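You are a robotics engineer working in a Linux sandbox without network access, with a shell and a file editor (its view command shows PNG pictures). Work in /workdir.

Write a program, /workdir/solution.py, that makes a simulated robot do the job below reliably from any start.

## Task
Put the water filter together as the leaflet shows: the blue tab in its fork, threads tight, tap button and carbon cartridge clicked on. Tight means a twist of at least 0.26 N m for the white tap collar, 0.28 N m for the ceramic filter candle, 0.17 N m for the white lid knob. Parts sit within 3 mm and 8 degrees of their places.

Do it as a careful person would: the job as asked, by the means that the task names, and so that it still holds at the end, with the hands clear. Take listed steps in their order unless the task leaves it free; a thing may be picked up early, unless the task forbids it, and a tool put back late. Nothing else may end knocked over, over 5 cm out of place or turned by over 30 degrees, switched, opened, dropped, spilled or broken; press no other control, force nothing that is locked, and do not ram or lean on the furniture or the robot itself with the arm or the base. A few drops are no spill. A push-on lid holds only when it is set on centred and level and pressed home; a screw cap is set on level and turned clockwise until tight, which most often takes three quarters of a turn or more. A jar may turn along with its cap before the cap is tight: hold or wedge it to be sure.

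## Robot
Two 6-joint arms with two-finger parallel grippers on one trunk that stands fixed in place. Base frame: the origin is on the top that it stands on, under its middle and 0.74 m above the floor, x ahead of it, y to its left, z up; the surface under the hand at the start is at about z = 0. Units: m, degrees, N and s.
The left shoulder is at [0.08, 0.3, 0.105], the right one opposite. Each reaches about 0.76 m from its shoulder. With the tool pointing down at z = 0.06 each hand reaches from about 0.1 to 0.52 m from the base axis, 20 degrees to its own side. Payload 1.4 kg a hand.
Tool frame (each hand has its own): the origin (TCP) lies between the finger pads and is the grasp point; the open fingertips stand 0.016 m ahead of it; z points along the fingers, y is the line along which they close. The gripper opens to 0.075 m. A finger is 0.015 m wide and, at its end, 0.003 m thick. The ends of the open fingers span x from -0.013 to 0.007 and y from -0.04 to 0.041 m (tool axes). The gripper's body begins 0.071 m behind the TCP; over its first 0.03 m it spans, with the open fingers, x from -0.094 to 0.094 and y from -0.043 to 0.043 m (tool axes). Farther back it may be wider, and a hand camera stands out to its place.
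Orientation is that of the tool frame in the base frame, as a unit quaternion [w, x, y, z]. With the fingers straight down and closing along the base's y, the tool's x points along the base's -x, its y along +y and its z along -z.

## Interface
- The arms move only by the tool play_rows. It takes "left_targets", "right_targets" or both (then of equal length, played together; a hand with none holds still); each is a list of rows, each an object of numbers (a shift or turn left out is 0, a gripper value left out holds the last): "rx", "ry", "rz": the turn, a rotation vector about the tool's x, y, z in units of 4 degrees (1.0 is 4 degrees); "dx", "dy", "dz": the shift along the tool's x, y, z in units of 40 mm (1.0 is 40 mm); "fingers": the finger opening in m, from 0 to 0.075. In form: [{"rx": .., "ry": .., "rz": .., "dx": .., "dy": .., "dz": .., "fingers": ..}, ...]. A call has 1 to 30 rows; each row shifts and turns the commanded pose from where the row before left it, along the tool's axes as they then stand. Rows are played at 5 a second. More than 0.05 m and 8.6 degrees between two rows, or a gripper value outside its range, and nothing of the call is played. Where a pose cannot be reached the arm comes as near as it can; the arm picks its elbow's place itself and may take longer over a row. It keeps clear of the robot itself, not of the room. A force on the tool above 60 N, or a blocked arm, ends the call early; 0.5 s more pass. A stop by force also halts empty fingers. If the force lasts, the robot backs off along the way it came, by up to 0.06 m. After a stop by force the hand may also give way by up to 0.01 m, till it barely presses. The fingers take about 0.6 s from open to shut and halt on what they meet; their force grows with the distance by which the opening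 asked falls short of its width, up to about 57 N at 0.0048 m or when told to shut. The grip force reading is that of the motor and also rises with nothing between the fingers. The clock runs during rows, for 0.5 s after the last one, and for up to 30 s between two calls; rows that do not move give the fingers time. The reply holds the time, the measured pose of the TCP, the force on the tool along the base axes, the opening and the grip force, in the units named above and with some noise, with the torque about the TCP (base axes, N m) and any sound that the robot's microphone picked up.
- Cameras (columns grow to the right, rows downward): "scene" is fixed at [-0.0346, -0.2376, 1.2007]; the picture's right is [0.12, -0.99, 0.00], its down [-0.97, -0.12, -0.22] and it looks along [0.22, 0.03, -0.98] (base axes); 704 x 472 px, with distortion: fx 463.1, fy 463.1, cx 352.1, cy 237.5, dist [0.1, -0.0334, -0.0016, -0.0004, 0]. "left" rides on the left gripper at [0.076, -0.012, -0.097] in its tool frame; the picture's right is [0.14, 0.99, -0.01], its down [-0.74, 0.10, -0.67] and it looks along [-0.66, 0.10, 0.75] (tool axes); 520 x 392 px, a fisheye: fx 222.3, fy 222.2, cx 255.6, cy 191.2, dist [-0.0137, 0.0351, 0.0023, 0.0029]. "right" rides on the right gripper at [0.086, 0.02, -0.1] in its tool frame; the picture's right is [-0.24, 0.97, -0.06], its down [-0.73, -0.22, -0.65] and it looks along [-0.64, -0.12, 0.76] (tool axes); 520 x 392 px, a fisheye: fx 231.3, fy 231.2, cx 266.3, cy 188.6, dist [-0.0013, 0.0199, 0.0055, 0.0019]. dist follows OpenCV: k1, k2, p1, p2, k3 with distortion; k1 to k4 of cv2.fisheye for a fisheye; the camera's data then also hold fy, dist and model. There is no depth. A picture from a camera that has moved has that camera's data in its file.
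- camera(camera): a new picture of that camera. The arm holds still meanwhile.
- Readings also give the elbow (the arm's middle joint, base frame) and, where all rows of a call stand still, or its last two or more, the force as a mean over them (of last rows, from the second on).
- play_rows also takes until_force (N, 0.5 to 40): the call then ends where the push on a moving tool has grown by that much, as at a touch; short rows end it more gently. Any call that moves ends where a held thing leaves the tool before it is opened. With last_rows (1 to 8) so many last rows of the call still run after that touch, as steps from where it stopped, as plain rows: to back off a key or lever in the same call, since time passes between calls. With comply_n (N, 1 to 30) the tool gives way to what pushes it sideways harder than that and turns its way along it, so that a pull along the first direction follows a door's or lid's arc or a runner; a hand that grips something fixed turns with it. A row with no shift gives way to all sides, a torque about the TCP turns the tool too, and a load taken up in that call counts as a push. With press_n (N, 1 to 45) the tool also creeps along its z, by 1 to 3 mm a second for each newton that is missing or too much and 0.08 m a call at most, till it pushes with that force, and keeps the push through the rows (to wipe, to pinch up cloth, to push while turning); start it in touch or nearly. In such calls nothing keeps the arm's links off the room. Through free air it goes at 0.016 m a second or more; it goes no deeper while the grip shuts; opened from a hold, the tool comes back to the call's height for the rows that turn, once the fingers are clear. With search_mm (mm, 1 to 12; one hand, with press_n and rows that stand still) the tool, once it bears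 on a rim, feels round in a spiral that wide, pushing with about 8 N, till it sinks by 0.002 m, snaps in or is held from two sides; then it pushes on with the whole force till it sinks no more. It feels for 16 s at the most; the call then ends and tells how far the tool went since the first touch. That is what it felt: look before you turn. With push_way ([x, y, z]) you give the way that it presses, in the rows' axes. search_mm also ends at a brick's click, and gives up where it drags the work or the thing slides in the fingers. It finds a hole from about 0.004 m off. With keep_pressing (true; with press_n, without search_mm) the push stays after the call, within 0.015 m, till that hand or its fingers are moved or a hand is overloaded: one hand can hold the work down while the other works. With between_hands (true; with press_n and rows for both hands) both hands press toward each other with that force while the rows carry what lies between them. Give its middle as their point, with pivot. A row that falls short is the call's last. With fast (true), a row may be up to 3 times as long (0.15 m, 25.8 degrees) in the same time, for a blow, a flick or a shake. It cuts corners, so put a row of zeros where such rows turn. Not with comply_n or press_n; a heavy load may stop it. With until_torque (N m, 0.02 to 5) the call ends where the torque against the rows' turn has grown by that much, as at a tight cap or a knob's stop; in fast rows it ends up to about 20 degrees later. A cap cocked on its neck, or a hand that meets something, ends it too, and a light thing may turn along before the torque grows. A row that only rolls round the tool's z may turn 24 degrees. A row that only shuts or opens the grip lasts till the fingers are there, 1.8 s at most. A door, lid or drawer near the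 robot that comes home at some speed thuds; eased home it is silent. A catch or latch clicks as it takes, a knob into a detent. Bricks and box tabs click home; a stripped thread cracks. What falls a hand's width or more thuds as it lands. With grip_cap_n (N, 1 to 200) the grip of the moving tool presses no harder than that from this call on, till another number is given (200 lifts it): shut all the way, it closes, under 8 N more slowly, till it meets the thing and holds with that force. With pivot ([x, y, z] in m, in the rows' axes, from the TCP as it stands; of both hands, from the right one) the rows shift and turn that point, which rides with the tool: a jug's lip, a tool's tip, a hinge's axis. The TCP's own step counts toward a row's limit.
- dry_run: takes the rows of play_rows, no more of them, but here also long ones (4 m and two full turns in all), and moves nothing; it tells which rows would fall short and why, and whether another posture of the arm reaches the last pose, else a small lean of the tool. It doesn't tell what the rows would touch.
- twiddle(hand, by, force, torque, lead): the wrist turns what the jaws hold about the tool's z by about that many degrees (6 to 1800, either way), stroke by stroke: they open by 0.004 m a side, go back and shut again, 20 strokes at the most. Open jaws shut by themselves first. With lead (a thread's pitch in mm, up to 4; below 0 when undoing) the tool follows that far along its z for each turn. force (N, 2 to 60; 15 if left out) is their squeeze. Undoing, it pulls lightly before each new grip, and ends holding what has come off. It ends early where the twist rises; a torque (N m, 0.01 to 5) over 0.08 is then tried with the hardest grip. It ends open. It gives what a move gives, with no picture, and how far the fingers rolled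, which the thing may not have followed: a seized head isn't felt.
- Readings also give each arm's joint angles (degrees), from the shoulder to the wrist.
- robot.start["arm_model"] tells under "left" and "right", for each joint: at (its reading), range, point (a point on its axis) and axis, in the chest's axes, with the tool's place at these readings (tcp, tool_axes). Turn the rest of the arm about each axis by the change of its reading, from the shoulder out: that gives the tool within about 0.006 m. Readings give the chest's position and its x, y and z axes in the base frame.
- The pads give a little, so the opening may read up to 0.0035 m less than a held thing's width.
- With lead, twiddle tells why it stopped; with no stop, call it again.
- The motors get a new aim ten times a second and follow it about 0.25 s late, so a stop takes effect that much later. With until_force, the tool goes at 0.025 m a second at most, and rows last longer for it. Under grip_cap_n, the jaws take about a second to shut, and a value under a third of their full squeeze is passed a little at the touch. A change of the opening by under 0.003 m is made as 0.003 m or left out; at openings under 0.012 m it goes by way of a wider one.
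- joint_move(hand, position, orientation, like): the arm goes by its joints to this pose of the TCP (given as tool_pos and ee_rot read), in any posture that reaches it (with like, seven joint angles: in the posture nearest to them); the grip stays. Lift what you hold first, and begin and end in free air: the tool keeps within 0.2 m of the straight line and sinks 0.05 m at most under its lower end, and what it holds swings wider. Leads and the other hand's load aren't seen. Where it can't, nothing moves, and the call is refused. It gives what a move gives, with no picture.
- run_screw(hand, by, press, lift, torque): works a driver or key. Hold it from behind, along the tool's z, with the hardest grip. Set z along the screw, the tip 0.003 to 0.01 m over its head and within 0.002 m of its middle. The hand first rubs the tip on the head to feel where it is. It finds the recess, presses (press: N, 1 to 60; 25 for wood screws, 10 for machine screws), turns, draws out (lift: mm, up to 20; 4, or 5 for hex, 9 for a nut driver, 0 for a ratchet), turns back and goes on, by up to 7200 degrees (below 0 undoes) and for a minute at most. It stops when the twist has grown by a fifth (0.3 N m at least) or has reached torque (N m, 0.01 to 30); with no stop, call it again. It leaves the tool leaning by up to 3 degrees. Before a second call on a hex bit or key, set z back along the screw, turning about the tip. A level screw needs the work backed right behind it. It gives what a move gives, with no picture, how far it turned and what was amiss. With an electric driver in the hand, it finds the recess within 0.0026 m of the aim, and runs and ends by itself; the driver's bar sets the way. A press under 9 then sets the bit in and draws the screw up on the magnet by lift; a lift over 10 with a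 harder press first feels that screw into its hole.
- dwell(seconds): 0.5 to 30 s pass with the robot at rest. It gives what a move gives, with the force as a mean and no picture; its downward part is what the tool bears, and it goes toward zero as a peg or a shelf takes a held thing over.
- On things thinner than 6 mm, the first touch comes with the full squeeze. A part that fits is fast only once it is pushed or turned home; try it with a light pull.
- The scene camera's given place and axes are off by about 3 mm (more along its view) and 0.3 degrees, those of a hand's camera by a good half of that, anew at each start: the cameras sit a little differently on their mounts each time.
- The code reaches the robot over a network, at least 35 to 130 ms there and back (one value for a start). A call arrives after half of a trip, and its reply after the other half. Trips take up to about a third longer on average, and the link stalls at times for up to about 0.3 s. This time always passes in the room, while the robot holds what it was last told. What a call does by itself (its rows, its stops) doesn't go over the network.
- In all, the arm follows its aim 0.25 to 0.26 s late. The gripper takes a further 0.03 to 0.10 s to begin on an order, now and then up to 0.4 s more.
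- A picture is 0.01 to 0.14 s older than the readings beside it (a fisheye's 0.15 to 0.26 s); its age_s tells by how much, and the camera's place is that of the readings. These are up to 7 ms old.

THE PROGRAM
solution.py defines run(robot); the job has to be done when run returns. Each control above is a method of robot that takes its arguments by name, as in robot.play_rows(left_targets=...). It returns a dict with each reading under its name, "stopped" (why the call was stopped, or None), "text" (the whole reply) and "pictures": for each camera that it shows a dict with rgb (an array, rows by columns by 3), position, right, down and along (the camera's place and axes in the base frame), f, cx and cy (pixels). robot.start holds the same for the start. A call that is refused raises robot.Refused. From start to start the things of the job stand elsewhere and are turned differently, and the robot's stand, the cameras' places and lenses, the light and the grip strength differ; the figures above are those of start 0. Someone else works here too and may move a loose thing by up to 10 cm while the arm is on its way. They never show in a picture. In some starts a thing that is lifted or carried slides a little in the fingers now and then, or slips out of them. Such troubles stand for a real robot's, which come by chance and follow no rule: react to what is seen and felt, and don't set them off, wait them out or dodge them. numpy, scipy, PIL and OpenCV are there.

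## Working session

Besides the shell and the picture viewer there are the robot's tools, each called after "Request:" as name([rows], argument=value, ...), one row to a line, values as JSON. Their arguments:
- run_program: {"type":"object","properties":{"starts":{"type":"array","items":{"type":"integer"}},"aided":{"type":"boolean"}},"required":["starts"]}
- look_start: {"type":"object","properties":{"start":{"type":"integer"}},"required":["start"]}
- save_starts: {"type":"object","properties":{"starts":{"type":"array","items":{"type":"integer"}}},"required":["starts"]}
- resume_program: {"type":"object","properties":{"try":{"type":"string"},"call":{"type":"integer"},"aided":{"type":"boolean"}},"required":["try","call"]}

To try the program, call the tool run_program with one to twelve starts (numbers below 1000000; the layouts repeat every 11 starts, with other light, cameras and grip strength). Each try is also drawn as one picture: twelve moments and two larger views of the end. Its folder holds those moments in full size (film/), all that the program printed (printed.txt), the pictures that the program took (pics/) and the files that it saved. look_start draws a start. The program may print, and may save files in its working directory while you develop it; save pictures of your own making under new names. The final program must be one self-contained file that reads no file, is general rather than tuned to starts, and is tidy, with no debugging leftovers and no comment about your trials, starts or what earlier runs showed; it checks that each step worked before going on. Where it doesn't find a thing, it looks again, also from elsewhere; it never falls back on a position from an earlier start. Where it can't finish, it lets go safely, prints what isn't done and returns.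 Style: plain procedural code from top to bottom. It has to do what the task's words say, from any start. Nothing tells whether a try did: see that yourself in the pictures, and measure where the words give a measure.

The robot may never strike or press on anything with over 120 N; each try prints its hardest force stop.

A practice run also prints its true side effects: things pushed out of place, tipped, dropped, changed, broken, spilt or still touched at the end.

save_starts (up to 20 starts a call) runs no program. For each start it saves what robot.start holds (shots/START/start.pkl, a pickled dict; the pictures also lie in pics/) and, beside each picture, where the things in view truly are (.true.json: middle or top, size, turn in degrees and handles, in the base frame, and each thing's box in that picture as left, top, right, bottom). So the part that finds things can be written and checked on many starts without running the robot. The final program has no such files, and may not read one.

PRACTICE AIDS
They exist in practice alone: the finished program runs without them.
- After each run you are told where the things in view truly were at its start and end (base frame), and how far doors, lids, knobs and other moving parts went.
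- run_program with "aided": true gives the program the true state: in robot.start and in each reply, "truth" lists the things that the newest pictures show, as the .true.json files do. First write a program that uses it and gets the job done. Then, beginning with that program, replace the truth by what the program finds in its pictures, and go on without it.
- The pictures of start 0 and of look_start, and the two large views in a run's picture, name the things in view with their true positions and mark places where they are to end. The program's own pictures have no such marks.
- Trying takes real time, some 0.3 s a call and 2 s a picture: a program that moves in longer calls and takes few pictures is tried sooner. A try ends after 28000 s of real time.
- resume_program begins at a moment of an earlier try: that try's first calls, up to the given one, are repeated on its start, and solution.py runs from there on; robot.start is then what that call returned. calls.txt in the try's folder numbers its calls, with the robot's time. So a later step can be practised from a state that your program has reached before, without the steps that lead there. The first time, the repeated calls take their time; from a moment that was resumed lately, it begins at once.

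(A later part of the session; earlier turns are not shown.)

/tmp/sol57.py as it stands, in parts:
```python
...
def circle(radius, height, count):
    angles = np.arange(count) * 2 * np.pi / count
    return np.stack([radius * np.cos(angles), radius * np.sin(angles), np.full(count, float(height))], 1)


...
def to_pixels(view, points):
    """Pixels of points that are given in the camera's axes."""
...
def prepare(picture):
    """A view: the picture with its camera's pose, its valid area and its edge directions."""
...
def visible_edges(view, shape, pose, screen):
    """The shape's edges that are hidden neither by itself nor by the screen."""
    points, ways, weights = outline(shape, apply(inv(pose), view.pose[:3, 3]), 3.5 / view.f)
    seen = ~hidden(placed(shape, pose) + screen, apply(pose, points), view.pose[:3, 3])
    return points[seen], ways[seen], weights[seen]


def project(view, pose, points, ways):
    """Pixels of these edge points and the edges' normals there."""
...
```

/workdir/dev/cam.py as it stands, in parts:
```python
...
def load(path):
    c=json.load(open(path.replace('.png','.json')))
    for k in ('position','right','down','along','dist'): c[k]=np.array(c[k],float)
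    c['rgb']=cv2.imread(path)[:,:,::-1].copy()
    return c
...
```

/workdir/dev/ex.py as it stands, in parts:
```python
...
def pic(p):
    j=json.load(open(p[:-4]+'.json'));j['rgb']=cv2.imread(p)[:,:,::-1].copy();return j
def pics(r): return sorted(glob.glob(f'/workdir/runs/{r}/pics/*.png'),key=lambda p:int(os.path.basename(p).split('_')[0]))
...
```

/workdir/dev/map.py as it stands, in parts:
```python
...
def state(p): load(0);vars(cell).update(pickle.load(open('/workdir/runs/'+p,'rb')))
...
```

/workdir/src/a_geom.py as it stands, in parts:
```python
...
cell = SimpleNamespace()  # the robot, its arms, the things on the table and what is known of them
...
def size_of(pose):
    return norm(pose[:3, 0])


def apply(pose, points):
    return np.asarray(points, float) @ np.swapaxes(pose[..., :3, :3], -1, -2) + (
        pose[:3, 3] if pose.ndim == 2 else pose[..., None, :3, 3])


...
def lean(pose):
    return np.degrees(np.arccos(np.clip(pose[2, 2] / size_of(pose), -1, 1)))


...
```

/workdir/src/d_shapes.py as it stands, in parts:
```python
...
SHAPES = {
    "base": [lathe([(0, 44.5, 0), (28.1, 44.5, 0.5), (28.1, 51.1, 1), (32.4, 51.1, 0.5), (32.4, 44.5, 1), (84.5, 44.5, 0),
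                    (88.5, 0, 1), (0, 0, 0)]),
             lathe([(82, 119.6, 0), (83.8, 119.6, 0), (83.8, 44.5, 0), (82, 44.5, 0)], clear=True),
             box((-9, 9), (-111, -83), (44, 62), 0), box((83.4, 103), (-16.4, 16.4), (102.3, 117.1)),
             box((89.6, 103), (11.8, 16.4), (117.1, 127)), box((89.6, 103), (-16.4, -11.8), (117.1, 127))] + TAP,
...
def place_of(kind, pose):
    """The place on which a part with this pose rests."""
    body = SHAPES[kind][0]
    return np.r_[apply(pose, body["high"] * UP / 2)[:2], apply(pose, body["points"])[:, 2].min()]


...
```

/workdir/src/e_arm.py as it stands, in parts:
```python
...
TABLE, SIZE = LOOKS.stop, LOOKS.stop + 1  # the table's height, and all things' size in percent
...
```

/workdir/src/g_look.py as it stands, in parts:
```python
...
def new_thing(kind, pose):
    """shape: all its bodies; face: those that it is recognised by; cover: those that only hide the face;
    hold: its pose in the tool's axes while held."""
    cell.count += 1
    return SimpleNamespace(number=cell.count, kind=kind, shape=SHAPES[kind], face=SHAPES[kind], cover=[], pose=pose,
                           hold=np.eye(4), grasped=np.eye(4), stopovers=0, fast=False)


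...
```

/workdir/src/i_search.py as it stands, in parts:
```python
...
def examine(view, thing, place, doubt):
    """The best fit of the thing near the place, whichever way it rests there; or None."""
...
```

```bash
cd /workdir && cat src/i_plan.py; cat dev/hooks.py; cat exp/drop.py; cat dev/ex.py; cat exp/full.py
```

```text
# ---------------------------------------------------------------- choosing an arm and a grasp

def part(seat, rim, caught, height, depth, width, tilts, squeeze, aside=0.0):
    """seat: its height in the filter; rim: the height that it has to clear on its way down; caught: it has gone
    in when it is this near its seat. The fingers pinch it at this height, depth beyond the tool's point, where it
    has this width, with this squeeze, so far aside of its axis; tilts: the hand's least, best and greatest tilt."""
    return SimpleNamespace(seat=seat, rim=rim, caught=caught, height=height, depth=depth, width=width, squeeze=squeeze,
                           tilts=np.arange(tilts[0], tilts[2] + 1.0, 4), tilt=tilts[1], aside=aside, flat=height < 5)


PARTS = {
    "seal": part(71.5, 88.7, 17, 4.3, 13, 29.8, (4, 20, 40), 8),
    "spindle": part(53.2, 88.7, 28, 52, 10.5, 9.6, (0, 20, 52), 25),
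    "collar": part(77.8, 113.4, 16.3, 11, 10, 31.6, (0, 20, 40), 40),
    "button": part(104, 113.4, 7, 8, 10, 26.8, (0, 20, 40), 40),
    "mineral": part(46.5, 51.3, 2.7, 36, 11, 24.8, (-8, 10, 32), 30),
    "carbon": part(76.6, 85.8, 11.5, 18, 7, 53.6, (-8, 10, 32), 40),
    "deck": part(112.9, 127.5, 2.5, 33, 6, 16.8, (12, 30, 60), 57),
    "washer": part(132.2, 152, 11, 4.3, 13, 33.6, (8, 25, 44), 7),
    "candle": part(138, 154.2, 13, 55, 4, 37.4, (58, 64, 86), 40),
    "candle's top": part(138, 231, 0, 90, 8, 28.4, (20, 45, 68), 57),
    "sleeve": part(131.3, 231, 70, 55, 6, 45.8, (32, 45, 68), 8),
    "base's wall": part(0, 119.6, 0, 110, 7, 1.8, (8, 40, 76), 30, 82.9),
    "tank": part(125.2, 231, 2.7, 107, 7, 2.1, (36, 55, 72), 57, 82.3),
    "lid": part(234.7, 241.6, 2.7, 29, 10, 23, (24, 40, 60), 57),
    "knob": part(269.8, 281.2, 11, 21, 8, 34.6, (28, 45, 60), 40),
}
TURNS = np.arange(-180.0, 180.0, 10.0)
ROLLS = np.array([0.0, -12, 12, -24, 24])  # the turns of a grasp round a part that lies
HOVER = 36.0  # the hand looks at a thing from this far above its grasp


def grasp_of(kind, pose, turn, tilt, way=0):
    """The tool pose for this grasp; a stack of them for an array of turns.
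    way: how the hand is turned against a part that does not stand; 180 takes the other side of a wall."""
    spec = PARTS[kind]
    height = spec.height + np.clip(tilt - 48, 0, 7) * (kind in ("deck", "lid"))  # keeps the camera off the table
    pinch = pose @ shift(z=height) @ spin("x", 0 if spec.aside else way) @ spin("z", turn)
    pinch = pinch @ shift(y=-spec.aside if way else spec.aside) @ grow(1 / size_of(pose))
    toward_corner = -2 if kind == "spindle" else 0.35 * spec.depth * np.clip(tilt / (45 if spec.flat else 15), -1, 1)
    hand = pinch @ spin("y", -tilt) @ DOWN @ shift(-toward_corner, 0, -spec.depth)
    hand[..., :3, 3] -= lies(pose) * np.abs(turn)[..., None] * (16 - spec.depth) / 38 * hand[..., :3, 2]
    return hand


def open_width(kind, way=0):
    return min(PARTS[kind].width * cell.size + (30 if way % 180 else 16), 75.0)


def merits(arm, tools, lifts, opening, around):
    """How good each tool pose is, reached from so far above; -inf where it does not do."""
    joints = np.array([joints_for(arm, shift(z=lift) @ tools) for lift in lifts])
    margin = joint_margin(joints).min(0)
    able, gap = margin > 2, np.full(margin.shape, ROOM)
    for level in joints:
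        if able.any():
            gap[able] = np.minimum(gap[able], clearance(arm, level[able], opening, around))
            able &= gap > 1.5
    merit = np.minimum(gap, 12) + 0.6 * np.minimum(margin, 14) - 0.025 * norm(joints[0, ..., 4:] - (90, 0))
    for posture, within, cost in arm.shunned:
        merit -= np.where(np.abs(joints[0] - posture).max(-1) < within, cost, 0)
    return np.where(able, merit, -np.inf)


def stroke_merits(merit):
    """For each turn (last axis), how good the clockwise stroke that begins there is, and how far it can go."""
    following = np.minimum.accumulate([np.roll(merit, k, -1) for k in range(13)])
    worth = np.moveaxis(np.minimum(following, 3 * following - 26), 0, -1)[..., 3:] + 1.2 * np.arange(3, 13) - 12
    return worth.max(-1), 10.0 * (worth.argmax(-1) + 3)


def grasps(thing, pose, lifts, tilts, ways, turns):
    """The merits of the grasps of the thing at this pose, by arm, way, tilt and turn."""
    around, found = obstacles(thing), []
    for way in ways:
        tools = np.array([grasp_of(thing.kind, pose, turns, tilt, way) for tilt in tilts])
        found.append([merits(arm, tools, lifts, open_width(thing.kind, way), around) - 5 * bool(way % 180) for arm in cell.arms])
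    return np.swapaxes(found, 0, 1) - 0.15 * np.abs(turns) * lies(pose)


def choices(kind, pose, seated=False):
    """The tilts, ways and turns with which a part may be picked up; fewer if it is to be seated with that grasp."""
    spec, stands = PARTS[kind], lean(pose) < 45
    if stands:
        return spec.tilts if seated else np.r_[-40.0:48:4, 48:65:2], (0, 180) if spec.aside else (0,), TURNS
    if seated:
        return np.arange(max(spec.tilts[0], 46), 87, 4), (0,), ROLLS
    return np.r_[40.0:58:3, 58:125:6, 128:141:3], (0, 180, 24, -24, 156, 204)[:6 if lies(pose) else 2], ROLLS if lies(pose) else TURNS


def pick_lifts(kind, pose):
    """The heights above its grasp at which the hand has to be clear; the fingertips may touch what the part rests on."""
    return 6 * (place_of(kind, pose)[2] > cell.errors[TABLE] + 6), HOVER


def planner(thing, pick, put, seated):
    """A function that gives the best plan to carry the thing with one grasp from the pose pick to the pose put.
    With seated, put is the thing's seat and the function takes another pose like pick; else one like put."""
    spec, (tilts, ways, pick_turns) = PARTS[thing.kind], choices(thing.kind, pick, seated)
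    put_turns, ways = (ROLLS[:1], ways) if lies(put) else (TURNS, ways[:2])
    top = (spec.rim - spec.seat) * cell.size + 14
    lifts = (top, top + 10) if thing.kind == "seal" else (3, top / 2, top)  # the seal is let go on top of the neck
    at_known = (grasps(thing, put, lifts, tilts, ways, put_turns) if seated
                else grasps(thing, pick, pick_lifts(thing.kind, pick), tilts, ways, pick_turns))
    at_known, strokes = stroke_merits(at_known) if seated and thing.kind in TWISTS else (at_known, None)
    able = at_known > -np.inf
    some = np.ix_((0, 1), able.any((0, 2, 3)), able.any((0, 1, 3)))
    ways, tilts, at_known = np.array(ways)[some[1].ravel()], tilts[some[2].ravel()], at_known[some]

    def plan(pose):
        at_pose = grasps(thing, pose, pick_lifts(thing.kind, pose), tilts, ways, pick_turns if seated else put_turns)
        picks, puts = (at_pose, at_known) if seated else (at_known, at_pose)
        picks, puts = picks[..., :, None], puts[..., None, :]
        merit = np.minimum(picks, puts) + 0.2 * picks + 0.5 * puts - 0.12 * np.abs(tilts - spec.tilt)[:, None, None].clip(0, 40)
        if thing.kind == "deck":
            merit = np.where(np.eye(len(TURNS), dtype=bool), merit, -np.inf)
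        arm, way, tilt, i, j = np.unravel_index(merit.argmax(), merit.shape)
        if merit.max() > -np.inf:
            return SimpleNamespace(arm=cell.arms[arm], way=ways[way], tilt=tilts[tilt], pick=pick_turns[i], put=put_turns[j],
                                   stroke=strokes is not None and strokes[some][arm, way, tilt, j], merit=merit.max())

    return plan if able.any() else lambda pose: None


def free_places(thing, angle=None, away_from=()):
    """Poses on the bare table where the thing could be set down, leaning by the angle or as it does now:
    between the arms, or away from these things."""
    if angle is None:
        angle = min(LEANS.get(thing.kind, (0,)), key=lambda angle: abs(angle - lean(thing.pose)))
    radius, _, height = thing.shape[0]["high"]
    radius = (np.hypot(radius, height / 2) if angle % 180 else 100 if thing.kind == "deck" else radius) * cell.size
    bare = cv2.distanceTransform(np.uint8(cell.bare), cv2.DIST_L2, 5)[::10, ::10] * PITCH
    places = MAP[::10, ::10] + cell.errors[TABLE] * UP
    others = [it for it in cell.things if it is not thing]
    gaps = [norm(places[..., :2] - footprint(it)[0]) - footprint(it)[1] - 30 * (lies(it.pose) or it is cell.base) for it in others]
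    room = np.min([bare] + gaps + [distances(STAND, places + 20 * UP, 200.0)], 0) - radius
    reach = np.max([norm(places - arm.foot[:3, 3]) for arm in cell.arms], 0)
    reach = -np.min([norm(places - it.pose[:3, 3]) for it in away_from], 0).clip(0, 400) if away_from else reach
    merit = np.where((room > 14) & (places[..., 0] > 120), np.minimum(room, 60) - 0.3 * reach, -np.inf)
    while merit.max() > -np.inf:
        place = places[np.unravel_index(merit.argmax(), merit.shape)]
        merit[norm(places - place) < 55] = -np.inf
        for turn in range(0, 360, 45) if angle % 180 or thing.kind == "deck" else (0,):
            yield resting(thing.kind, place, turn, angle)


def stopovers(thing, goal, angle):
    """Ways to the goal by a place where the thing is set down, leaning by the angle or as it does now:
    each its merit, the thing, the first plan and that place. For a part on its head, the first plan is enough."""
    best = -np.inf
    for count, pose in enumerate(free_places(thing, angle)):
        if not count:
            from_here, to_goal = planner(thing, thing.pose, pose, False), planner(thing, pose, goal, True)
        first = from_here(pose)
        second = first and (to_goal(pose) or lean(thing.pose) > 135 and SimpleNamespace(merit=0))
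        if second:
            merit = 0.6 * min(first.merit, second.merit) + 0.2 * (first.merit + second.merit) - 8
            best = max(best, merit)
            yield merit, thing, first, pose
        if count > 200 or best + count / 6 > 20:
            break


def clearing(thing):
    """The move of a neighbour that is in the way of the hand: that neighbour, the plan and its new place; or None."""
    def ease():
        return max(grasps(thing, thing.pose, pick_lifts(thing.kind, thing.pose), *choices(thing.kind, thing.pose)).max(), 0)

    hindered, others = ease(), [it for it in cell.things if it is not thing and it is not cell.base and not it.stopovers]
    for neighbour in sorted(others, key=lambda it: norm(footprint(it)[0] - footprint(thing)[0]) - footprint(it)[1])[:4]:
        cell.things.remove(neighbour)
        helps = ease() > hindered + 4
        cell.things.append(neighbour)
        from_here = helps and planner(neighbour, neighbour.pose, neighbour.pose, False)
        for pose in free_places(neighbour, None, (thing, cell.base)) if helps else ():
            if (plan := from_here(pose)) and plan.merit > 20:
                return neighbour, plan, pose


def next_carry(kind, goal):
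    """The best next move to get a part of this kind to the goal: a thing, the plan and the stopover if there is one.
    Parts that are hard to get at are fetched out first, while the filter is still low."""
    ways = []
    for thing in [thing for thing in cell.things if thing.kind == kind]:
        plan = lean(thing.pose) < 135 and planner(thing, thing.pose, goal, True)(thing.pose)
        options = [(plan.merit, thing, plan, None)] if plan else []
        if thing.stopovers < 4 and not (plan and plan.merit > 15):
            stand_up = lies(thing.pose) and kind not in ("spindle", "candle")
            for angle in (90,) if lean(thing.pose) > 135 else (None, 0) if stand_up else (None,):
                options += stopovers(thing, goal, angle)
        if all(way[2].merit < 8 for way in options) and (way := clearing(thing)):
            return way
        ways += sorted(options, key=lambda way: way[0])[-1:]
    if not ways:
        raise Trouble(f"no hand can bring the {kind} to its place")
    return max(ways, key=lambda way: way[0] + 100 * (way[3] is not None and way[2].merit < 18))[1:]


def best_hand(tools, tilts, lifts, opening, strokes):
    """The best arm, tilt and turn for work at the tool poses tools(turn, tilt), and how far it can turn from there."""
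    found, around = [], obstacles(cell.base) + placed(cell.built, cell.base.pose)
    for arm in cell.arms:
        near = norm(true_tool(arm)[:3, 3] - tools(0, tilts[0])[:3, 3]) < 120
        merit = merits(arm, np.array([tools(TURNS, tilt) for tilt in tilts]), lifts, opening, around)
        merit, stroke = stroke_merits(merit) if strokes else (merit, np.zeros(merit.shape))
        merit += 5 * near - 0.1 * np.abs(np.array(tilts) - 20)[:, None]
        i, j = np.unravel_index(merit.argmax(), merit.shape)
        found.append((merit[i, j], arm, tilts[i], TURNS[j], stroke[i, j]))
    best = max(found, key=lambda each: each[0])
    if best[0] == -np.inf:
        raise Trouble("no hand gets there")
    return best[1:]


def seat_of(kind, stud=0):
    """Where a part belongs, in the base's axes."""
    if kind in ("seal", "spindle", "collar", "button"):
        return shift(0, TAP_Y, PARTS[kind].seat)
    if kind in ("washer", "candle", "sleeve"):
        return shift(*cell.studs[stud], PARTS[kind].seat)
    return shift(z=PARTS[kind].seat)


# ================================================================ DEV HOOKS
import pickle,json,sys,time
np.set_printoptions(precision=1,suppress=True,linewidth=200)
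NAMES={'filter base':'base','red tap seal':'seal','tap spindle':'spindle','mineral stone cartridge':'mineral','candle deck':'deck','black rubber washer':'washer','blue mesh sleeve':'sleeve','clear upper tank':'tank','blue filter lid':'lid','white tap collar':'collar','blue tap button':'button','black carbon cartridge':'carbon','ceramic filter candle':'candle','white lid knob':'knob'}
DEV=SimpleNamespace(crops=[],tags=[],n=0,truth=[],fits=[],spent={},calls=0,t0=time.time())
def P(*a):
    print(f"[{DEV.calls}|{cell.reply.get('time_s',0):.0f}]",*[round(x,2) if isinstance(x,(float,np.floating)) else x for x in a])
def dev_crop(v,items,size=300,margin=12):
    px=[project(v,Q,e[0],e[1])[0] for Q,e in items if len(e[0])] or [np.zeros((1,2))];al=np.concatenate(px);al=al[sample(v.valid,al[None])[0]>0]
    if len(al)<3: al=np.array([[0,0],v.valid.shape[::-1]])
    c=(al.max(0)+al.min(0))/2;r=(al.max(0)-al.min(0)).max()/2+margin;z=size/2/r
    M=np.array([[-z,0,z*c[0]+size/2],[0,-z,z*c[1]+size/2]]) if v.model=='fisheye' else np.array([[z,0,-z*c[0]+size/2],[0,z,-z*c[1]+size/2]])
    im=cv2.warpAffine(np.clip(v.rgb*190,0,255).astype(np.uint8),M,(size,size),flags=cv2.INTER_CUBIC)
    for p in px:
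        for u in p@M[:,:2].T+M[:,2]: cv2.circle(im,tuple(np.round(np.clip(u,-999,999)*8).astype(int).tolist()),6,(255,0,0),-1,cv2.LINE_AA,3)
    return im
_fit=fit
def fit(view,shape,pose,spread,screen):
    f=_fit(view,shape,pose,spread,screen)
    if view.model=='fisheye':
        who=sys._getframe(1).f_code.co_name
        im=dev_crop(view,[(f.pose,visible_edges(view,shape,f.pose,screen))])
        cv2.putText(im,f"{len(DEV.crops)} c{DEV.calls} {who[:8]} {f.score:.2f} v{norm(f.values):.1f}",(2,12),0,0.42,(255,255,0),1)
        DEV.crops.append(im)
        DEV.fits.append(dict(call=DEV.calls,pic=DEV.n,cam=view.pose.copy(),shape=shape,pose=pose,spread=spread,screen=screen,found=f,who=sys._getframe(2).f_code.co_name if who=='best_fit' else who,truth=DEV.truth))
    return f
def dev_save():
    for k in range(0,len(DEV.crops),20):
        ims=DEV.crops[k:k+20];W=np.zeros((300*((len(ims)+4)//5),1500,3),np.uint8)
        for i,im in enumerate(ims): W[i//5*300:i//5*300+300,i%5*300:i%5*300+300]=im
        cv2.imwrite(f'fits{k//20:02d}.jpg',W[:,:,::-1],[cv2.IMWRITE_JPEG_QUALITY,88])
class Spy:
    def __init__(s,r): s.r=r;s.start=r.start;s.Refused=r.Refused;DEV.truth=r.start.get('truth',[])
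    def __getattr__(s,k):
        def call(**kw):
            DEV.calls+=1;t=time.time();t1=cell.reply['time_s'] if hasattr(cell,'reply') else 0;out=getattr(s.r,k)(**kw)
            key=k+('+press' if 'press_n' in kw else '')+('+load' if any(a.load for a in cell.arms) and k!='camera' else '');e=DEV.spent.setdefault(key,[0,0,0]);e[0]+=1;e[1]+=time.time()-t;e[2]+=out.get('time_s',t1)-t1
            if out.get('truth'): DEV.truth=out['truth']
            DEV.n+=k=='camera'
            odd=[l for l in out['text'].split('\n') if l.strip() and not l.startswith(('time_s','left_','right_','left joints','right joints','chest ','stops so','every row'))]
            odd+=[f'{q}={out[q]}' for q in out if q not in('stopped','text','truth','pictures') and not q.startswith(('time_s','left','right','chest ','stop','every row'))]
            if k!='camera' and (odd or out['stopped']): P('  >>',(' | '.join(odd) or out['stopped']).replace("; the commanded pose now lies on the row's line, as far along as the tool got",'')[:330])
            return out
        return call
def truth(kind):
    return [(np.array(t['centre'])*1000,t['tilt'],t['yaw'],t['foot_top_z']) for t in DEV.truth if NAMES.get(t['name'])==kind]
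def the(kind): return [t for t in cell.things if t.kind==kind][0]
def keep(name='state.pkl',**more):
    pickle.dump({k:v for k,v in vars(cell).items() if k not in('robot','reply')}|{'dev':dict(calls=DEV.calls,truth=DEV.truth,**more)},open(f'{name}','wb'));P('KEPT',name)
def restore(robot,path):
    vars(cell).update(pickle.load(open('/workdir/runs/'+path,'rb')));[vars(t).setdefault('cover',[]) for t in cell.things+[cell.loose] if t];cell.robot=robot;note(robot.start);DEV.calls=cell.dev['calls'];DEV.truth=DEV.truth or cell.dev['truth'];return cell.dev
def brief(x):
    if isinstance(x,SimpleNamespace):
        if hasattr(x,'merit'): return f'plan({x.arm.name} w{x.way} t{x.tilt:.0f} {x.pick:.0f}>{x.put:.0f} s{x.stroke} m{x.merit:.0f})'
        if hasattr(x,'score'): return f'fit({x.score:.2f} v{norm(x.values):.1f} l{lean(x.pose):.0f})'
        if hasattr(x,'kind'): return f'{x.kind}{x.pose[:3,3].round()}'
        return getattr(x,'name','view')
    if isinstance(x,np.ndarray): return str((x[:3,3] if x.shape==(4,4) else x).round(1)) if x.size<17 else 'arr'
    if isinstance(x,(float,np.floating)): return f'{x:.1f}'
    if isinstance(x,(tuple,list)): return '('+' '.join(map(brief,x))+')'
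    return 'fn' if callable(x) else str(x)[:30]
def trace(name,extra=None):
    f=globals()[name]
    def g(*a,**k):
        out=f(*a,**k);P(name,*[brief(x) for x in a],*[f'{q}={brief(v)}' for q,v in k.items()],'->',brief(out),*([extra(*a)] if extra else []));return out
    globals()[name]=g
def arm_state(arm,*a): return f'F{arm.force} T{np.round(arm.torque,2).tolist()} o{arm.opening:.1f} z{true_tool(arm)[2,3]:.1f}'
def base_truth():
    t=truth('base')
    if not t: return ''
    return f'base est {cell.base.pose[:3,3]} {bearing(cell.base.pose[:3,0]):.1f} size {cell.size:.3f} true {t[0][0]} tilt {t[0][1]} yaw {t[0][2]} {t[0][3]}'
for _n,_e in (('next_carry',None),('look_at',None),('examine',None),('search',lambda k,p:f'{[(brief(t),round(lean(t.pose))) for t in cell.things if t.kind==k]} true {truth(k)}'),('wall_grasp',None),('go_above',None),('lower',arm_state),('grip',arm_state),('barred',None),('best_hand',None),('seat_check',None),('set_down',None),('calibrate',lambda a:base_truth()),
              ('check_hold',lambda v:f'slid {offset_of(inv(v.arm.load.grasped)@v.arm.load.hold)}'),
              ('survey',lambda *a:f'missing {[k for k in MARKS if missing(k)]}')): trace(_n,_e)
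_run=globals().get('run')
def run(robot):
    import traceback
    real=sys.stdout;sys.stdout=open('log.txt','w',buffering=1)
    try: experiment(Spy(robot))
    except Exception as e:
        traceback.print_exc(file=sys.stdout);print(repr(e)[:100],file=real)
    finally:
        pickle.dump(DEV.fits,open('fits.pkl','wb'))
        dev_save();print('real',round(time.time()-DEV.t0),'cpu',round(time.process_time()),{k:[round(x) for x in e] for k,e in DEV.spent.items()})
def steps(first,last):
    for i in range(first,last):
        P('=== STEP',i,STEPS[i]);do_step(*STEPS[i]);P(base_truth(),truth(STEPS[i][0]));keep(f's{i+1}.pkl')
_place=place
def place(kind,seat):
    out=_place(kind,seat)
    keep(f'p{len(cell.fitted)}.pkl',arm=out.name)
    return out
trace('off_seat');trace('felt_side')
_see_base=see_base
def see_base(arm):
    v=_see_base(arm);fr=sys._getframe(1)
    if fr.f_code.co_name=='screw':
        kind,seat=fr.f_locals['kind'],fr.f_locals['seat']
        f=_fit(v,SHAPES[kind],cell.base.pose@seat,[0.7,0.7,4,3,3,0.01],screen_for(v,cell.base)+placed(cell.built,cell.base.pose))
        P('  part',round(f.score,2),offset_of(inv(cell.base.pose@seat)@f.pose)[:5],'base',cell.base.pose[:3,3],round(bearing(cell.base.pose[:3,0]),1),[(t[0].tolist(),t[2]) for t in truth('deck')+[x for x in truth(kind) if x[0][2]>70]])
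    return v
_bear=bear
def bear(arm,point,force,turns,*a,**k):
    t=true_tool(arm);out=_bear(arm,point,force,turns,*a,**k)
    P('  bear',force,round(turns[-1],1),'moved',apply(true_tool(arm)@inv(t),point)-point,offset_of(true_tool(arm)@inv(t))[3:],arm_state(arm),np.round(arm.strain,0) if force>10 else '')
    return out
import os
START=int(os.getcwd().split('start')[-1]) if 'start' in os.getcwd() else -1
for _k,_s in SHAPES.items():
    for _i,_b in enumerate(_s): _b['id']=(_k,_i)
_peck=peck
def peck(arm,seat):
    _peck(arm,seat)
    P('IN by readings',offset_of(inv(cell.base.pose@seat)@true_tool(arm)@arm.load.hold))
    if DEV.more: off_seat(arm,seat)
DEV.more=True
DEV.drop={}
_play=play
def play(arm,rows,**o):
    if arm.load and DEV.drop.get(arm.load.kind) and sys._getframe(1).f_code.co_name=='travel':
        k=max(1,int(DEV.drop[arm.load.kind].pop(0)*(len(rows)-2)));kind=arm.load.kind
        rows=rows[:k];rows[-1]=dict(rows[-1],fingers=min(arm.opening+14,75)/1000)
        try: _play(arm,rows)
        except Lost: pass
        arm.load=None;P('DROPPED',kind,true_tool(arm)[:3,3]);raise Lost('dropped for practice')
    return _play(arm,rows,**o)
def lay(kind,angle):
    t=the(kind);f=None
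    for n,pose in enumerate(free_places(t,angle)):
        f=f or planner(t,t.pose,pose,False);p=f(pose)
        if p and p.merit>16-n/10:
            for _ in range(3):
                if go_above(t,p): break
                p=planner(t,t.pose,pose,False)(pose)
            take(t,p);set_down(p.arm,pose,p.put);P('LAID',kind,angle,truth(kind));return t
        if n>150: P('CANNOT LAY',kind);return t
_survey=survey
def survey(*a):
    v=_survey(*a);P('  truth',[(k,[(x[0].astype(int).tolist(),x[1]) for x in truth(k)]) for k in a[0] if k!='base'][:1]);return v
def experiment(robot):
    import traceback
    begin(robot)
    D,L={3:(dict(seal=[0.8],spindle=[0.3]),dict(collar=[90],button=[90])),
         1:(dict(spindle=[0.6],collar=[0.7],button=[0.8],mineral=[0.7],carbon=[0.5]),{}),
         6:(dict(seal=[1],spindle=[0.9],button=[1]),dict(collar=[90,180],mineral=[90])),
         8:(dict(spindle=[0.1],collar=[1],mineral=[1]),dict(button=[90,180]))}[START%11]
    DEV.drop=D
    for i in range(6):
        kind=STEPS[i][0]
        try:
            for a in L.get(kind,[]): t=lay(kind,a)
            if kind in L: cell.things.remove(t)
            steps(i,i+1)
        except Exception as e:
            P('FAILED',kind,repr(e))
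            if not isinstance(e,Trouble): traceback.print_exc(file=sys.stdout)
            return
    P('END failed []')
ATTEMPTS=5;DEV.more=False
# examine() on the saved hover pictures: how do the other rests score?
exec(open('/workdir/dev/map.py').read())
import collections
def pic(p):
    j=json.load(open(p[:-4]+'.json'));j['rgb']=cv2.imread(p)[:,:,::-1].copy();return j
def pics(r): return sorted(glob.glob(f'/workdir/runs/{r}/pics/*.png'),key=lambda p:int(os.path.basename(p).split('_')[0]))
if __name__=='__main__':
  R=collections.defaultdict(list)
  for r in sys.argv[1:]:
    state(r+'/'+os.path.basename(sorted(glob.glob(f'/workdir/runs/{r}/s*.pkl'))[0]));PP=[p for p in pics(r) if '/000_' not in p];done={}
    for f in pickle.load(open(f'/workdir/runs/{r}/fits.pkl','rb')):
        k=f['shape'][0]['id'][0]
        if f['who']=='locate' and k in LEANS and f['found'].pose[2,3]<40 and f['call']>done.get(k,0)+8:
            done[k]=f['call'];v=prepare(pic(PP[f['pic']-1]));v.pose=f['cam'];screen_for=lambda *a:f['screen'];cell.size=size_of(f['pose'])
            L=[];_f=fit
            def fit(*a): x=_f(*a);L.append(x);return x
            t0=time.time();examine(v,new_thing(k,f['pose']),place_of(k,f['found'].pose),5);fit=_f
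            ax=f['found'].pose[:3,2]/cell.size;same=[x.score for x in L if x.pose[:3,2]@ax/cell.size>0.9];oth=max((x for x in L if x.pose[:3,2]@ax/cell.size<=0.9),key=lambda x:x.score)
            R[k].append(f"{f['found'].score*100:.0f}/{max(same+[0])*100:.0f}/{oth.score*100:.0f}@{lean(oth.pose):.0f}"+(f"[{r[:3]}{r[9:]}c{f['call']}]" if oth.score>max(same+[0])-0.06 else ''))
  for k,v in R.items(): print(k,' '.join(v))
  print(time.time()-t0)
def experiment(robot):
    import traceback
    begin(robot);failed=[]
    for i,(kind,stud) in enumerate(STEPS):
        if kind in('collar','button') and 'spindle' in failed or kind=='button' and 'collar' in failed or kind=='carbon' and 'mineral' in failed: continue
        try: steps(i,i+1)
        except Exception as e:
            failed.append(kind);P('FAILED',kind,repr(e))
            if not isinstance(e,Trouble): traceback.print_exc(file=sys.stdout)
            if kind in WIDE or len(failed)>3: break
            if any(a.load for a in cell.arms): recover(kind)
            else:
                for a in cell.arms: set_fingers(a,60);rise(a,50)
            cell.loose=None;show_on_filter()
    P('END failed',failed)
    for arm in cell.arms: park(arm)
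ATTEMPTS=3;DEV.more=False
```

```bash
cd /workdir && cat > dev/rc.sh <<'E'
#!/bin/bash
for r in "$@"; do echo "## $r"; grep -n -v "^\[" /workdir/runs/$r/log.txt >/tmp/a; grep -n "DROPPED\|LAID\|CANNOT\|\] search\|FAILED\|END\|=== STEP\|force on the tool\|blocked" /workdir/runs/$r/log.txt >>/tmp/a; sort -n /tmp/a | cut -d: -f2- | sed 's/array//g; s/  */ /g; s/=== STEP //' | cut -c1-${W:-170}; done
E
cat dev/map.py; cat dev/fv.py; grep -n "examine" runs/060_start6/log.txt | cut -c1-150 | head -30
```

```text
exec(open('/workdir/dev/diag.py').read().split("\nif __name__")[0])
def state(p): load(0);vars(cell).update(pickle.load(open('/workdir/runs/'+p,'rb')))
def draw():
    im=np.full(MAP.shape[:2]+(3,),255,np.uint8);im[~cell.bare]=(220,220,220)
    im[cell.clutter[0]['map']==0]=(0,160,255);im[cell.clutter[1]['map']==0]=(0,0,200)
    im[distances(STAND,MAP+10*UP)<=0]=(90,90,90)
    for t in cell.things: im[np.min([distances(placed(t.shape,t.pose),MAP+(cell.errors[TABLE]+z)*UP) for z in(3,10,50)],0)<=1]=(255,120,0)
    im=np.ascontiguousarray(im[::-1,::-1])
    for t in cell.things:
        u=(t.pose[:2,3]-MAP[0,0,:2])/PITCH;cv2.putText(im,t.kind[:4],(im.shape[1]-int(u[1])-12,im.shape[0]-int(u[0])),0,0.4,(0,0,0),1)
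    return im
# contact sheet of fit overlays by call range: run c0 c1 [run c0 c1 ...]
import sys,pickle,cv2,numpy as np
from types import SimpleNamespace
ims=[];a=sys.argv[1:]
for r,c0,c1 in zip(a[::3],a[1::3],a[2::3]):
    F=pickle.load(open(f'/workdir/runs/{r}/fits.pkl','rb'))
    for i,f in enumerate(F):
        if int(c0)<=f['call']<=int(c1):
            W=cv2.imread(f'/workdir/runs/{r}/fits{i//20:02d}.jpg');k=i%20;ims.append(W[k//5*300:k//5*300+300,k%5*300:k%5*300+300])
ims=ims[:25];n=min(len(ims),5)
W=np.zeros((300*((len(ims)+4)//5),300*n,3),np.uint8)
for i,im in enumerate(ims): W[i//5*300:i//5*300+300,i%5*300:i%5*300+300]=im
cv2.imwrite('/tmp/v.jpg',W)
42:[114|222] examine view spindle[271. 140.  -0.] [271.3 140.3  -0.1] 5 -> fit(0.64 v0.1 l0)
52:[133|258] examine view spindle[200.  12.  -0.] [200.3  12.5  -0.1] 15 -> fit(0.42 v2.1 l102)
57:[143|285] examine view spindle[194. -13.  -0.] [193.6 -12.9  -0.1] 15 -> fit(0.44 v1.4 l83)
```

```bash
cd /workdir && sed -n 44,70p runs/060_start6/log.txt | cut -c1-220; cat dev/diag.py | head -30; python3 - <<'E'
exec(open('/workdir/dev/ex.py').read().split("if __name__=='__main__':\n  R=")[0])
ims=[]
for r in ['060_start6','060_start8','060_start3','060_start1']:
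    F=pickle.load(open(f'/workdir/runs/{r}/fits.pkl','rb'));PP=[p for p in pics(r) if '/000_' not in p]
    seen=[]
    for f in F:
        if f['shape'][0]['id'][0]=='spindle' and f['who']=='examine' and f['pic'] not in seen:
            seen.append(f['pic']);print(r,f['call'],PP[f['pic']-1].split('/')[-1],f['pose'][:3,3].round(),f['cam'][:3,3].round())
E
```

```text
[117|225] go_above spindle[271. 140.  -0.] plan(left w0 t20 -40>20 sFalse m35) -> True
[121|231] grip left spindle 0 -> None F[-0.   0.2 -0.1] T[0.03, -0.02, -0.03] o8.4 z59.2
[123|232]   >> heard: thud | heard=thud
[123|234] DROPPED spindle [225.   -0.4 175.5]
spindle: dropped for practice
[130|247] survey (base spindle) -> (view) missing []
[130|247]   truth [('spindle', [([208, 0, 7], 82)])]
[130|247] next_carry spindle [247.4 -25.8  51.3] -> (spindle[200.  12.  -0.] plan(left w0 t20 -60>20 sFalse m35) None)
[133|258] examine view spindle[200.  12.  -0.] [200.3  12.5  -0.1] 15 -> fit(0.42 v2.1 l102)
spindle: the spindle is not where it was seen
[140|274] survey (base spindle) -> (view) missing []
[140|274]   truth [('spindle', [([208, 0, 7], 82)])]
[140|274] next_carry spindle [247.4 -25.8  51.3] -> (spindle[194. -13.  -0.] plan(right w0 t20 70>130 sFalse m34) None)
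[143|285] examine view spindle[194. -13.  -0.] [193.6 -12.9  -0.1] 15 -> fit(0.44 v1.4 l83)
spindle: the spindle is not where it was seen
[150|302] survey (base spindle) -> (view) missing []
[150|302]   truth [('spindle', [([208, 0, 7], 82)])]
spindle: no hand can bring the spindle to its place
[157|313] survey (base spindle) -> (view) missing []
[157|313]   truth [('spindle', [([208, 0, 7], 82)])]
spindle: no hand can bring the spindle to its place
[157|313] FAILED spindle Trouble('the spindle could not be fitted')
real 320 cpu 53 {'play_rows': [95, 166, 263], 'camera': [33, 25, 0], 'dry_run': [3, 1, 0], 'play_rows+press': [15, 32, 28], 'play_rows+load': [10, 18, 18], 'play_rows+press+load': [1, 4, 4]}
exec(open('/workdir/dev/plan.py').read().split("if __name__")[0])
def at(n,kind):
    setup(n)
    for k,stud in STEPS:
        if k==kind: break
        loose=[t for t in cell.things if t.kind==k]
        if loose: cell.things.remove(loose[0])
        add_to_filter(k,seat_of(k,stud),np.zeros(6))
def diag(t,tilts,turns,ways=(0,),top=4):
    o=[];pose=t.pose
    groups={'clut0':cell.clutter[:1],'clut1':cell.clutter[1:],'stand':STAND,'table':[],**{x.kind+str(x.number):placed(x.shape,x.pose) for x in cell.things if x is not t}}
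    for arm in cell.arms:
      for way in ways:
        for tilt in tilts:
            tools=grasp_of(t.kind,pose,turns,tilt,way);J=np.array([joints_for(arm,shift(z=l)@tools) for l in (0,HOVER)]);m=joint_margin(J).min(0)
            ok=m>-8
            if not ok.any(): continue
            g=np.full(len(m),-99.);g[ok]=clearance(arm,J[:,ok].reshape(-1,6),open_width(t.kind),obstacles(t)).reshape(2,-1).min(0)
            i=np.minimum(m,g).argmax();o.append((min(m[i],g[i]),arm,way,tilt,turns[i],m[i],g[i],J[:,i]))
    for _,arm,way,tilt,turn,m,g,J in sorted(o,key=lambda x:-x[0])[:top]:
        c={k:round(clearance(arm,J,open_width(t.kind),v).min(),1) for k,v in groups.items()}
        print('  ',arm.name,way,tilt,turn,f'm{m:.0f} g{g:.1f}',J[0].round(),{k:float(v) for k,v in c.items() if v<c['table'] or k=='table'})
if __name__=='__main__':
  for n,kind,xy in((7,'lid',(685,566)),(3,'seal',(135,-320)),(6,'candle',(520,106)),(2,'candle',(596,-17))):
    at(n,kind);t=min([t for t in cell.things if t.kind==kind],key=lambda t:norm(t.pose[:2,3]-xy));print(n,kind,t.pose[:2,3],bearing(t.pose[:3,2]))
    if t.lying: diag(t,np.arange(38,143,4),np.arange(-24,25,6.),(0,180,24,-24,156,204))
    else: diag(t,np.arange(-48,69,4),TURNS)
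060_start6 114 139_left.png [271. 140.  -0.] [169. 214. 161.]
060_start6 133 160_left.png [200.  12.  -0.] [127. 112. 162.]
060_start6 143 171_right.png [194. -13.  -0.] [ 138. -111.  158.]
060_start8 87 107_left.png [306. 202.  -4.] [187. 228. 160.]
060_start8 106 129_left.png [299. 164.  -4.] [196. 204. 160.]
060_start8 116 141_left.png [130. 428.  -4.] [187. 327. 153.]
060_start8 134 160_right.png [302. 148.  -4.] [263.  41. 148.]
060_start3 151 177_right.png [ 465. -377.   -1.] [ 350. -341.  159.]
060_start3 176 204_left.png [164. 335.  -0.] [113. 243. 168.]
060_start3 186 215_right.png [ 253. -745.   -1.] [ 282. -776.  218.]
060_start3 196 226_right.png [ 298. -768.   -1.] [ 186. -689.  115.]
060_start3 214 245_right.png [ 488. -472.   -1.] [ 470. -492.  188.]
060_start3 216 247_right.png [ 517. -454.   -1.] [ 345. -378.  268.]
060_start3 218 249_right.png [ 296. -768.   -1.] [ 225. -623.  187.]
060_start3 220 252_right.png [ 372. -788.   -1.] [ 277. -598.  120.]
060_start3 222 254_right.png [ 392. -760.   -1.] [ 296. -569.  120.]
060_start3 224 256_right.png [ 392. -762.   -1.] [ 297. -571.  120.]
060_start3 226 258_right.png [ 420. -838.   -1.] [ 325. -647.  120.]
060_start1 74 093_right.png [151.  51.  -4.] [117. -66. 161.]
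060_start1 102 125_left.png [261. 237.  -5.] [140. 215. 157.]
060_start1 120 144_left.png [248. 384.  -5.] [265. 359. 187.]
060_start1 123 148_right.png [280. -40.  -5.] [281. -64. 186.]
060_start1 126 152_left.png [316. -62.  -5.] [152.  46. 267.]
060_start1 128 154_left.png [248. 248.  -5.] [246. 216. 187.]
060_start1 130 157_left.png [272. 152.  -5.] [188. 131. 169.]
060_start1 132 159_left.png [168. 240.  -5.] [137. 247. 186.]
060_start1 134 162_left.png [160. 320.  -5.] [134. 308. 188.]
060_start1 136 164_left.png [396. 308.  -5.] [412. 282. 186.]
060_start1 138 167_left.png [446. 346.  15.] [258. 324. 287.]
060_start1 140 169_left.png [446. 346.  15.] [256. 324. 288.]
060_start1 142 171_left.png [392. 156.  -5.] [353. 237. 168.]
060_start1 144 174_left.png [347. 112.  -5.] [351. 142. 186.]
060_start1 146 176_left.png [140. 136.  -5.] [ 52. 146. 168.]
060_start1 148 178_left.png [170.  72.  -5.] [147.  51. 185.]
060_start1 150 181_left.png [ 72. 192.  -5.] [ 47. 208. 186.]
060_start1 152 183_left.png [456. 248.  -5.] [481. 231. 188.]
060_start1 154 186_left.png [496. 285.  15.] [323. 323.  93.]
060_start1 156 188_left.png [404. 388.  -5.] [430. 370. 187.]
060_start1 158 190_left.png [447. 423.  -5.] [278. 337. 268.]
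060_start1 168 201_left.png [261. 239.  -5.] [139. 217. 156.]
```

```bash
cd /workdir && cat > dev/sp.py <<'E'
exec(open('/workdir/dev/ex.py').read().split("if __name__=='__main__':\n  R=")[0])
def getview(r,call):
    state(r+'/'+os.path.basename(sorted(glob.glob(f'/workdir/runs/{r}/s*.pkl'))[0]))
    F=pickle.load(open(f'/workdir/runs/{r}/fits.pkl','rb'));PP=[p for p in pics(r) if '/000_' not in p]
    f=[f for f in F if f['call']==call and f['who']=='examine'][0]
    v=prepare(pic(PP[f['pic']-1]));v.pose=f['cam'];cell.size=size_of(f['pose']);return v,f
def crop(v,c,items=(),r=45,size=360):
    c=to_pixels(v,apply(inv(v.pose),c));z=size/2/r
    M=np.array([[-z,0,z*c[0]+size/2],[0,-z,z*c[1]+size/2]]) if v.model=='fisheye' else np.array([[z,0,-z*c[0]+size/2],[0,z,-z*c[1]+size/2]])
    im=cv2.warpAffine(np.clip(v.rgb*190,0,255).astype(np.uint8),M,(size,size),flags=cv2.INTER_CUBIC)
    for Q,e in items:
        for u in project(v,Q,e[0],e[1])[0]@M[:,:2].T+M[:,2]: cv2.circle(im,tuple(np.round(np.clip(u,-999,999)*8).astype(int).tolist()),8,(255,0,0),-1,cv2.LINE_AA,3)
    return im
if __name__=='__main__':
    A=[];B=[]
    for r,c,p in(('060_start6',133,(208,0)),('060_start6',143,(208,0)),('060_start8',106,(312,150)),('060_start3',214,(491,-445))):
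        v,f=getview(r,c);screen_for=lambda *a:f['screen'];pl=np.r_[p,cell.errors[TABLE]]
        x=examine(v,new_thing('spindle',f['pose']),pl,10);print(x.score,x.values,lean(x.pose),place_of('spindle',x.pose))
        A.append(crop(v,pl,r=60));B.append(crop(v,pl,[(x.pose,visible_edges(v,SHAPES['spindle'],x.pose,f['screen']))],r=60))
    cv2.imwrite('/tmp/v.jpg',np.vstack([np.hstack(A),np.hstack(B)])[:,:,::-1])
E
python3 dev/sp.py
```

```text
0.40882593368663755 [-0.46  1.3   1.13] 102.00000000000769 [203.64  13.35  -0.45]
0.4390225542160819 [-0.11  0.32  0.23] 82.60000000000161 [206.91   3.23  -0.45]
0.4245894319697401 [-0.19  0.14 -2.93] 82.59999999999721 [309.12 154.02  -3.65]
0.475755652758066 [ 1.29 -4.18  0.82] 101.99999999999424 [ 504.05 -486.59   -0.52]
```

View /tmp/v.jpg

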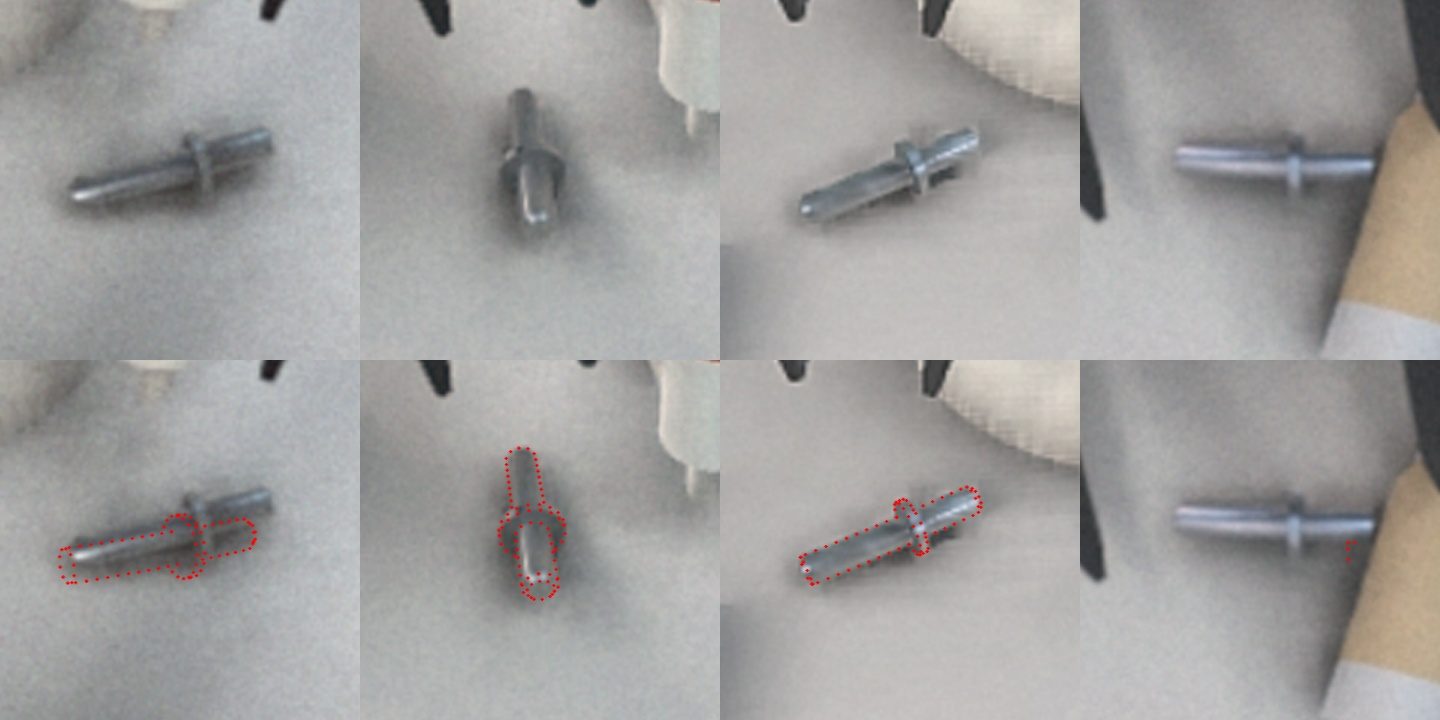

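```bash
cd /workdir && ls runs/060_start1/pics | grep scene; ls runs/060_start1/*.pkl; grep -n "survey\|DROPPED\|truth\|search" runs/060_start1/log.txt | cut -c1-150; python3 - <<'E'
import cv2,glob,numpy as np
f=sorted(glob.glob('/workdir/runs/060_start1/pics/*scene.png'));print(f)
a=cv2.imread(f[1]);b=cv2.imread(f[3]);d=np.clip(128+2*(b.astype(int)-a),0,255).astype(np.uint8)
c=lambda x:cv2.resize(x[60:340,60:480],None,fx=1.6,fy=1.6)
cv2.imwrite('/tmp/v.jpg',np.vstack([np.hstack([c(a),c(b)]),np.hstack([c(d),c(d)*0])]))
E
```

```text
000_scene.json
000_scene.png
006_scene.json
006_scene.png
110_scene.json
110_scene.png
133_scene.json
133_scene.png
138_scene.json
138_scene.png
141_scene.json
141_scene.png
198_scene.json
198_scene.png
209_scene.json
209_scene.png
runs/060_start1/fits.pkl
runs/060_start1/p0.pkl
runs/060_start1/s1.pkl
1:[5|10] survey {'lid': (1, 0.4, 0.45, [(86.8, (view) -> (view view) missing []
2:[5|10]   truth [('lid', [([481, -332, 14], 0)])]
34:[82|162] DROPPED spindle [281.  -22.4 191.9]
36:[89|175] survey (base spindle) -> (view) missing []
37:[89|175]   truth [('spindle', [([285, -58, -1], 82)])]
42:[117|231] survey (base spindle) -> (view view view) missing ['spindle']
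43:[117|231]   truth [('spindle', [([285, -58, -1], 82)])]
118:[158|418] search spindle arr -> None [] true [(array([285., -58.,  -1.]), 82, 167.0, [-0.017, 0.016])]
120:[165|430] survey (base spindle) -> (view) missing []
121:[165|430]   truth [('spindle', [([285, -58, -1], 82)])]
125:[175|453] survey (base spindle) -> (view) missing []
126:[175|453]   truth [('spindle', [([285, -58, -1], 82)])]
['/workdir/runs/060_start1/pics/000_scene.png', '/workdir/runs/060_start1/pics/006_scene.png', '/workdir/runs/060_start1/pics/110_scene.png', '/workdir/runs/060_start1/pics/133_scene.png', '/workdir/runs/060_start1/pics/138_scene.png', '/workdir/runs/060_start1/pics/141_scene.png', '/workdir/runs/060_start1/pics/198_scene.png', '/workdir/runs/060_start1/pics/209_scene.png']
```

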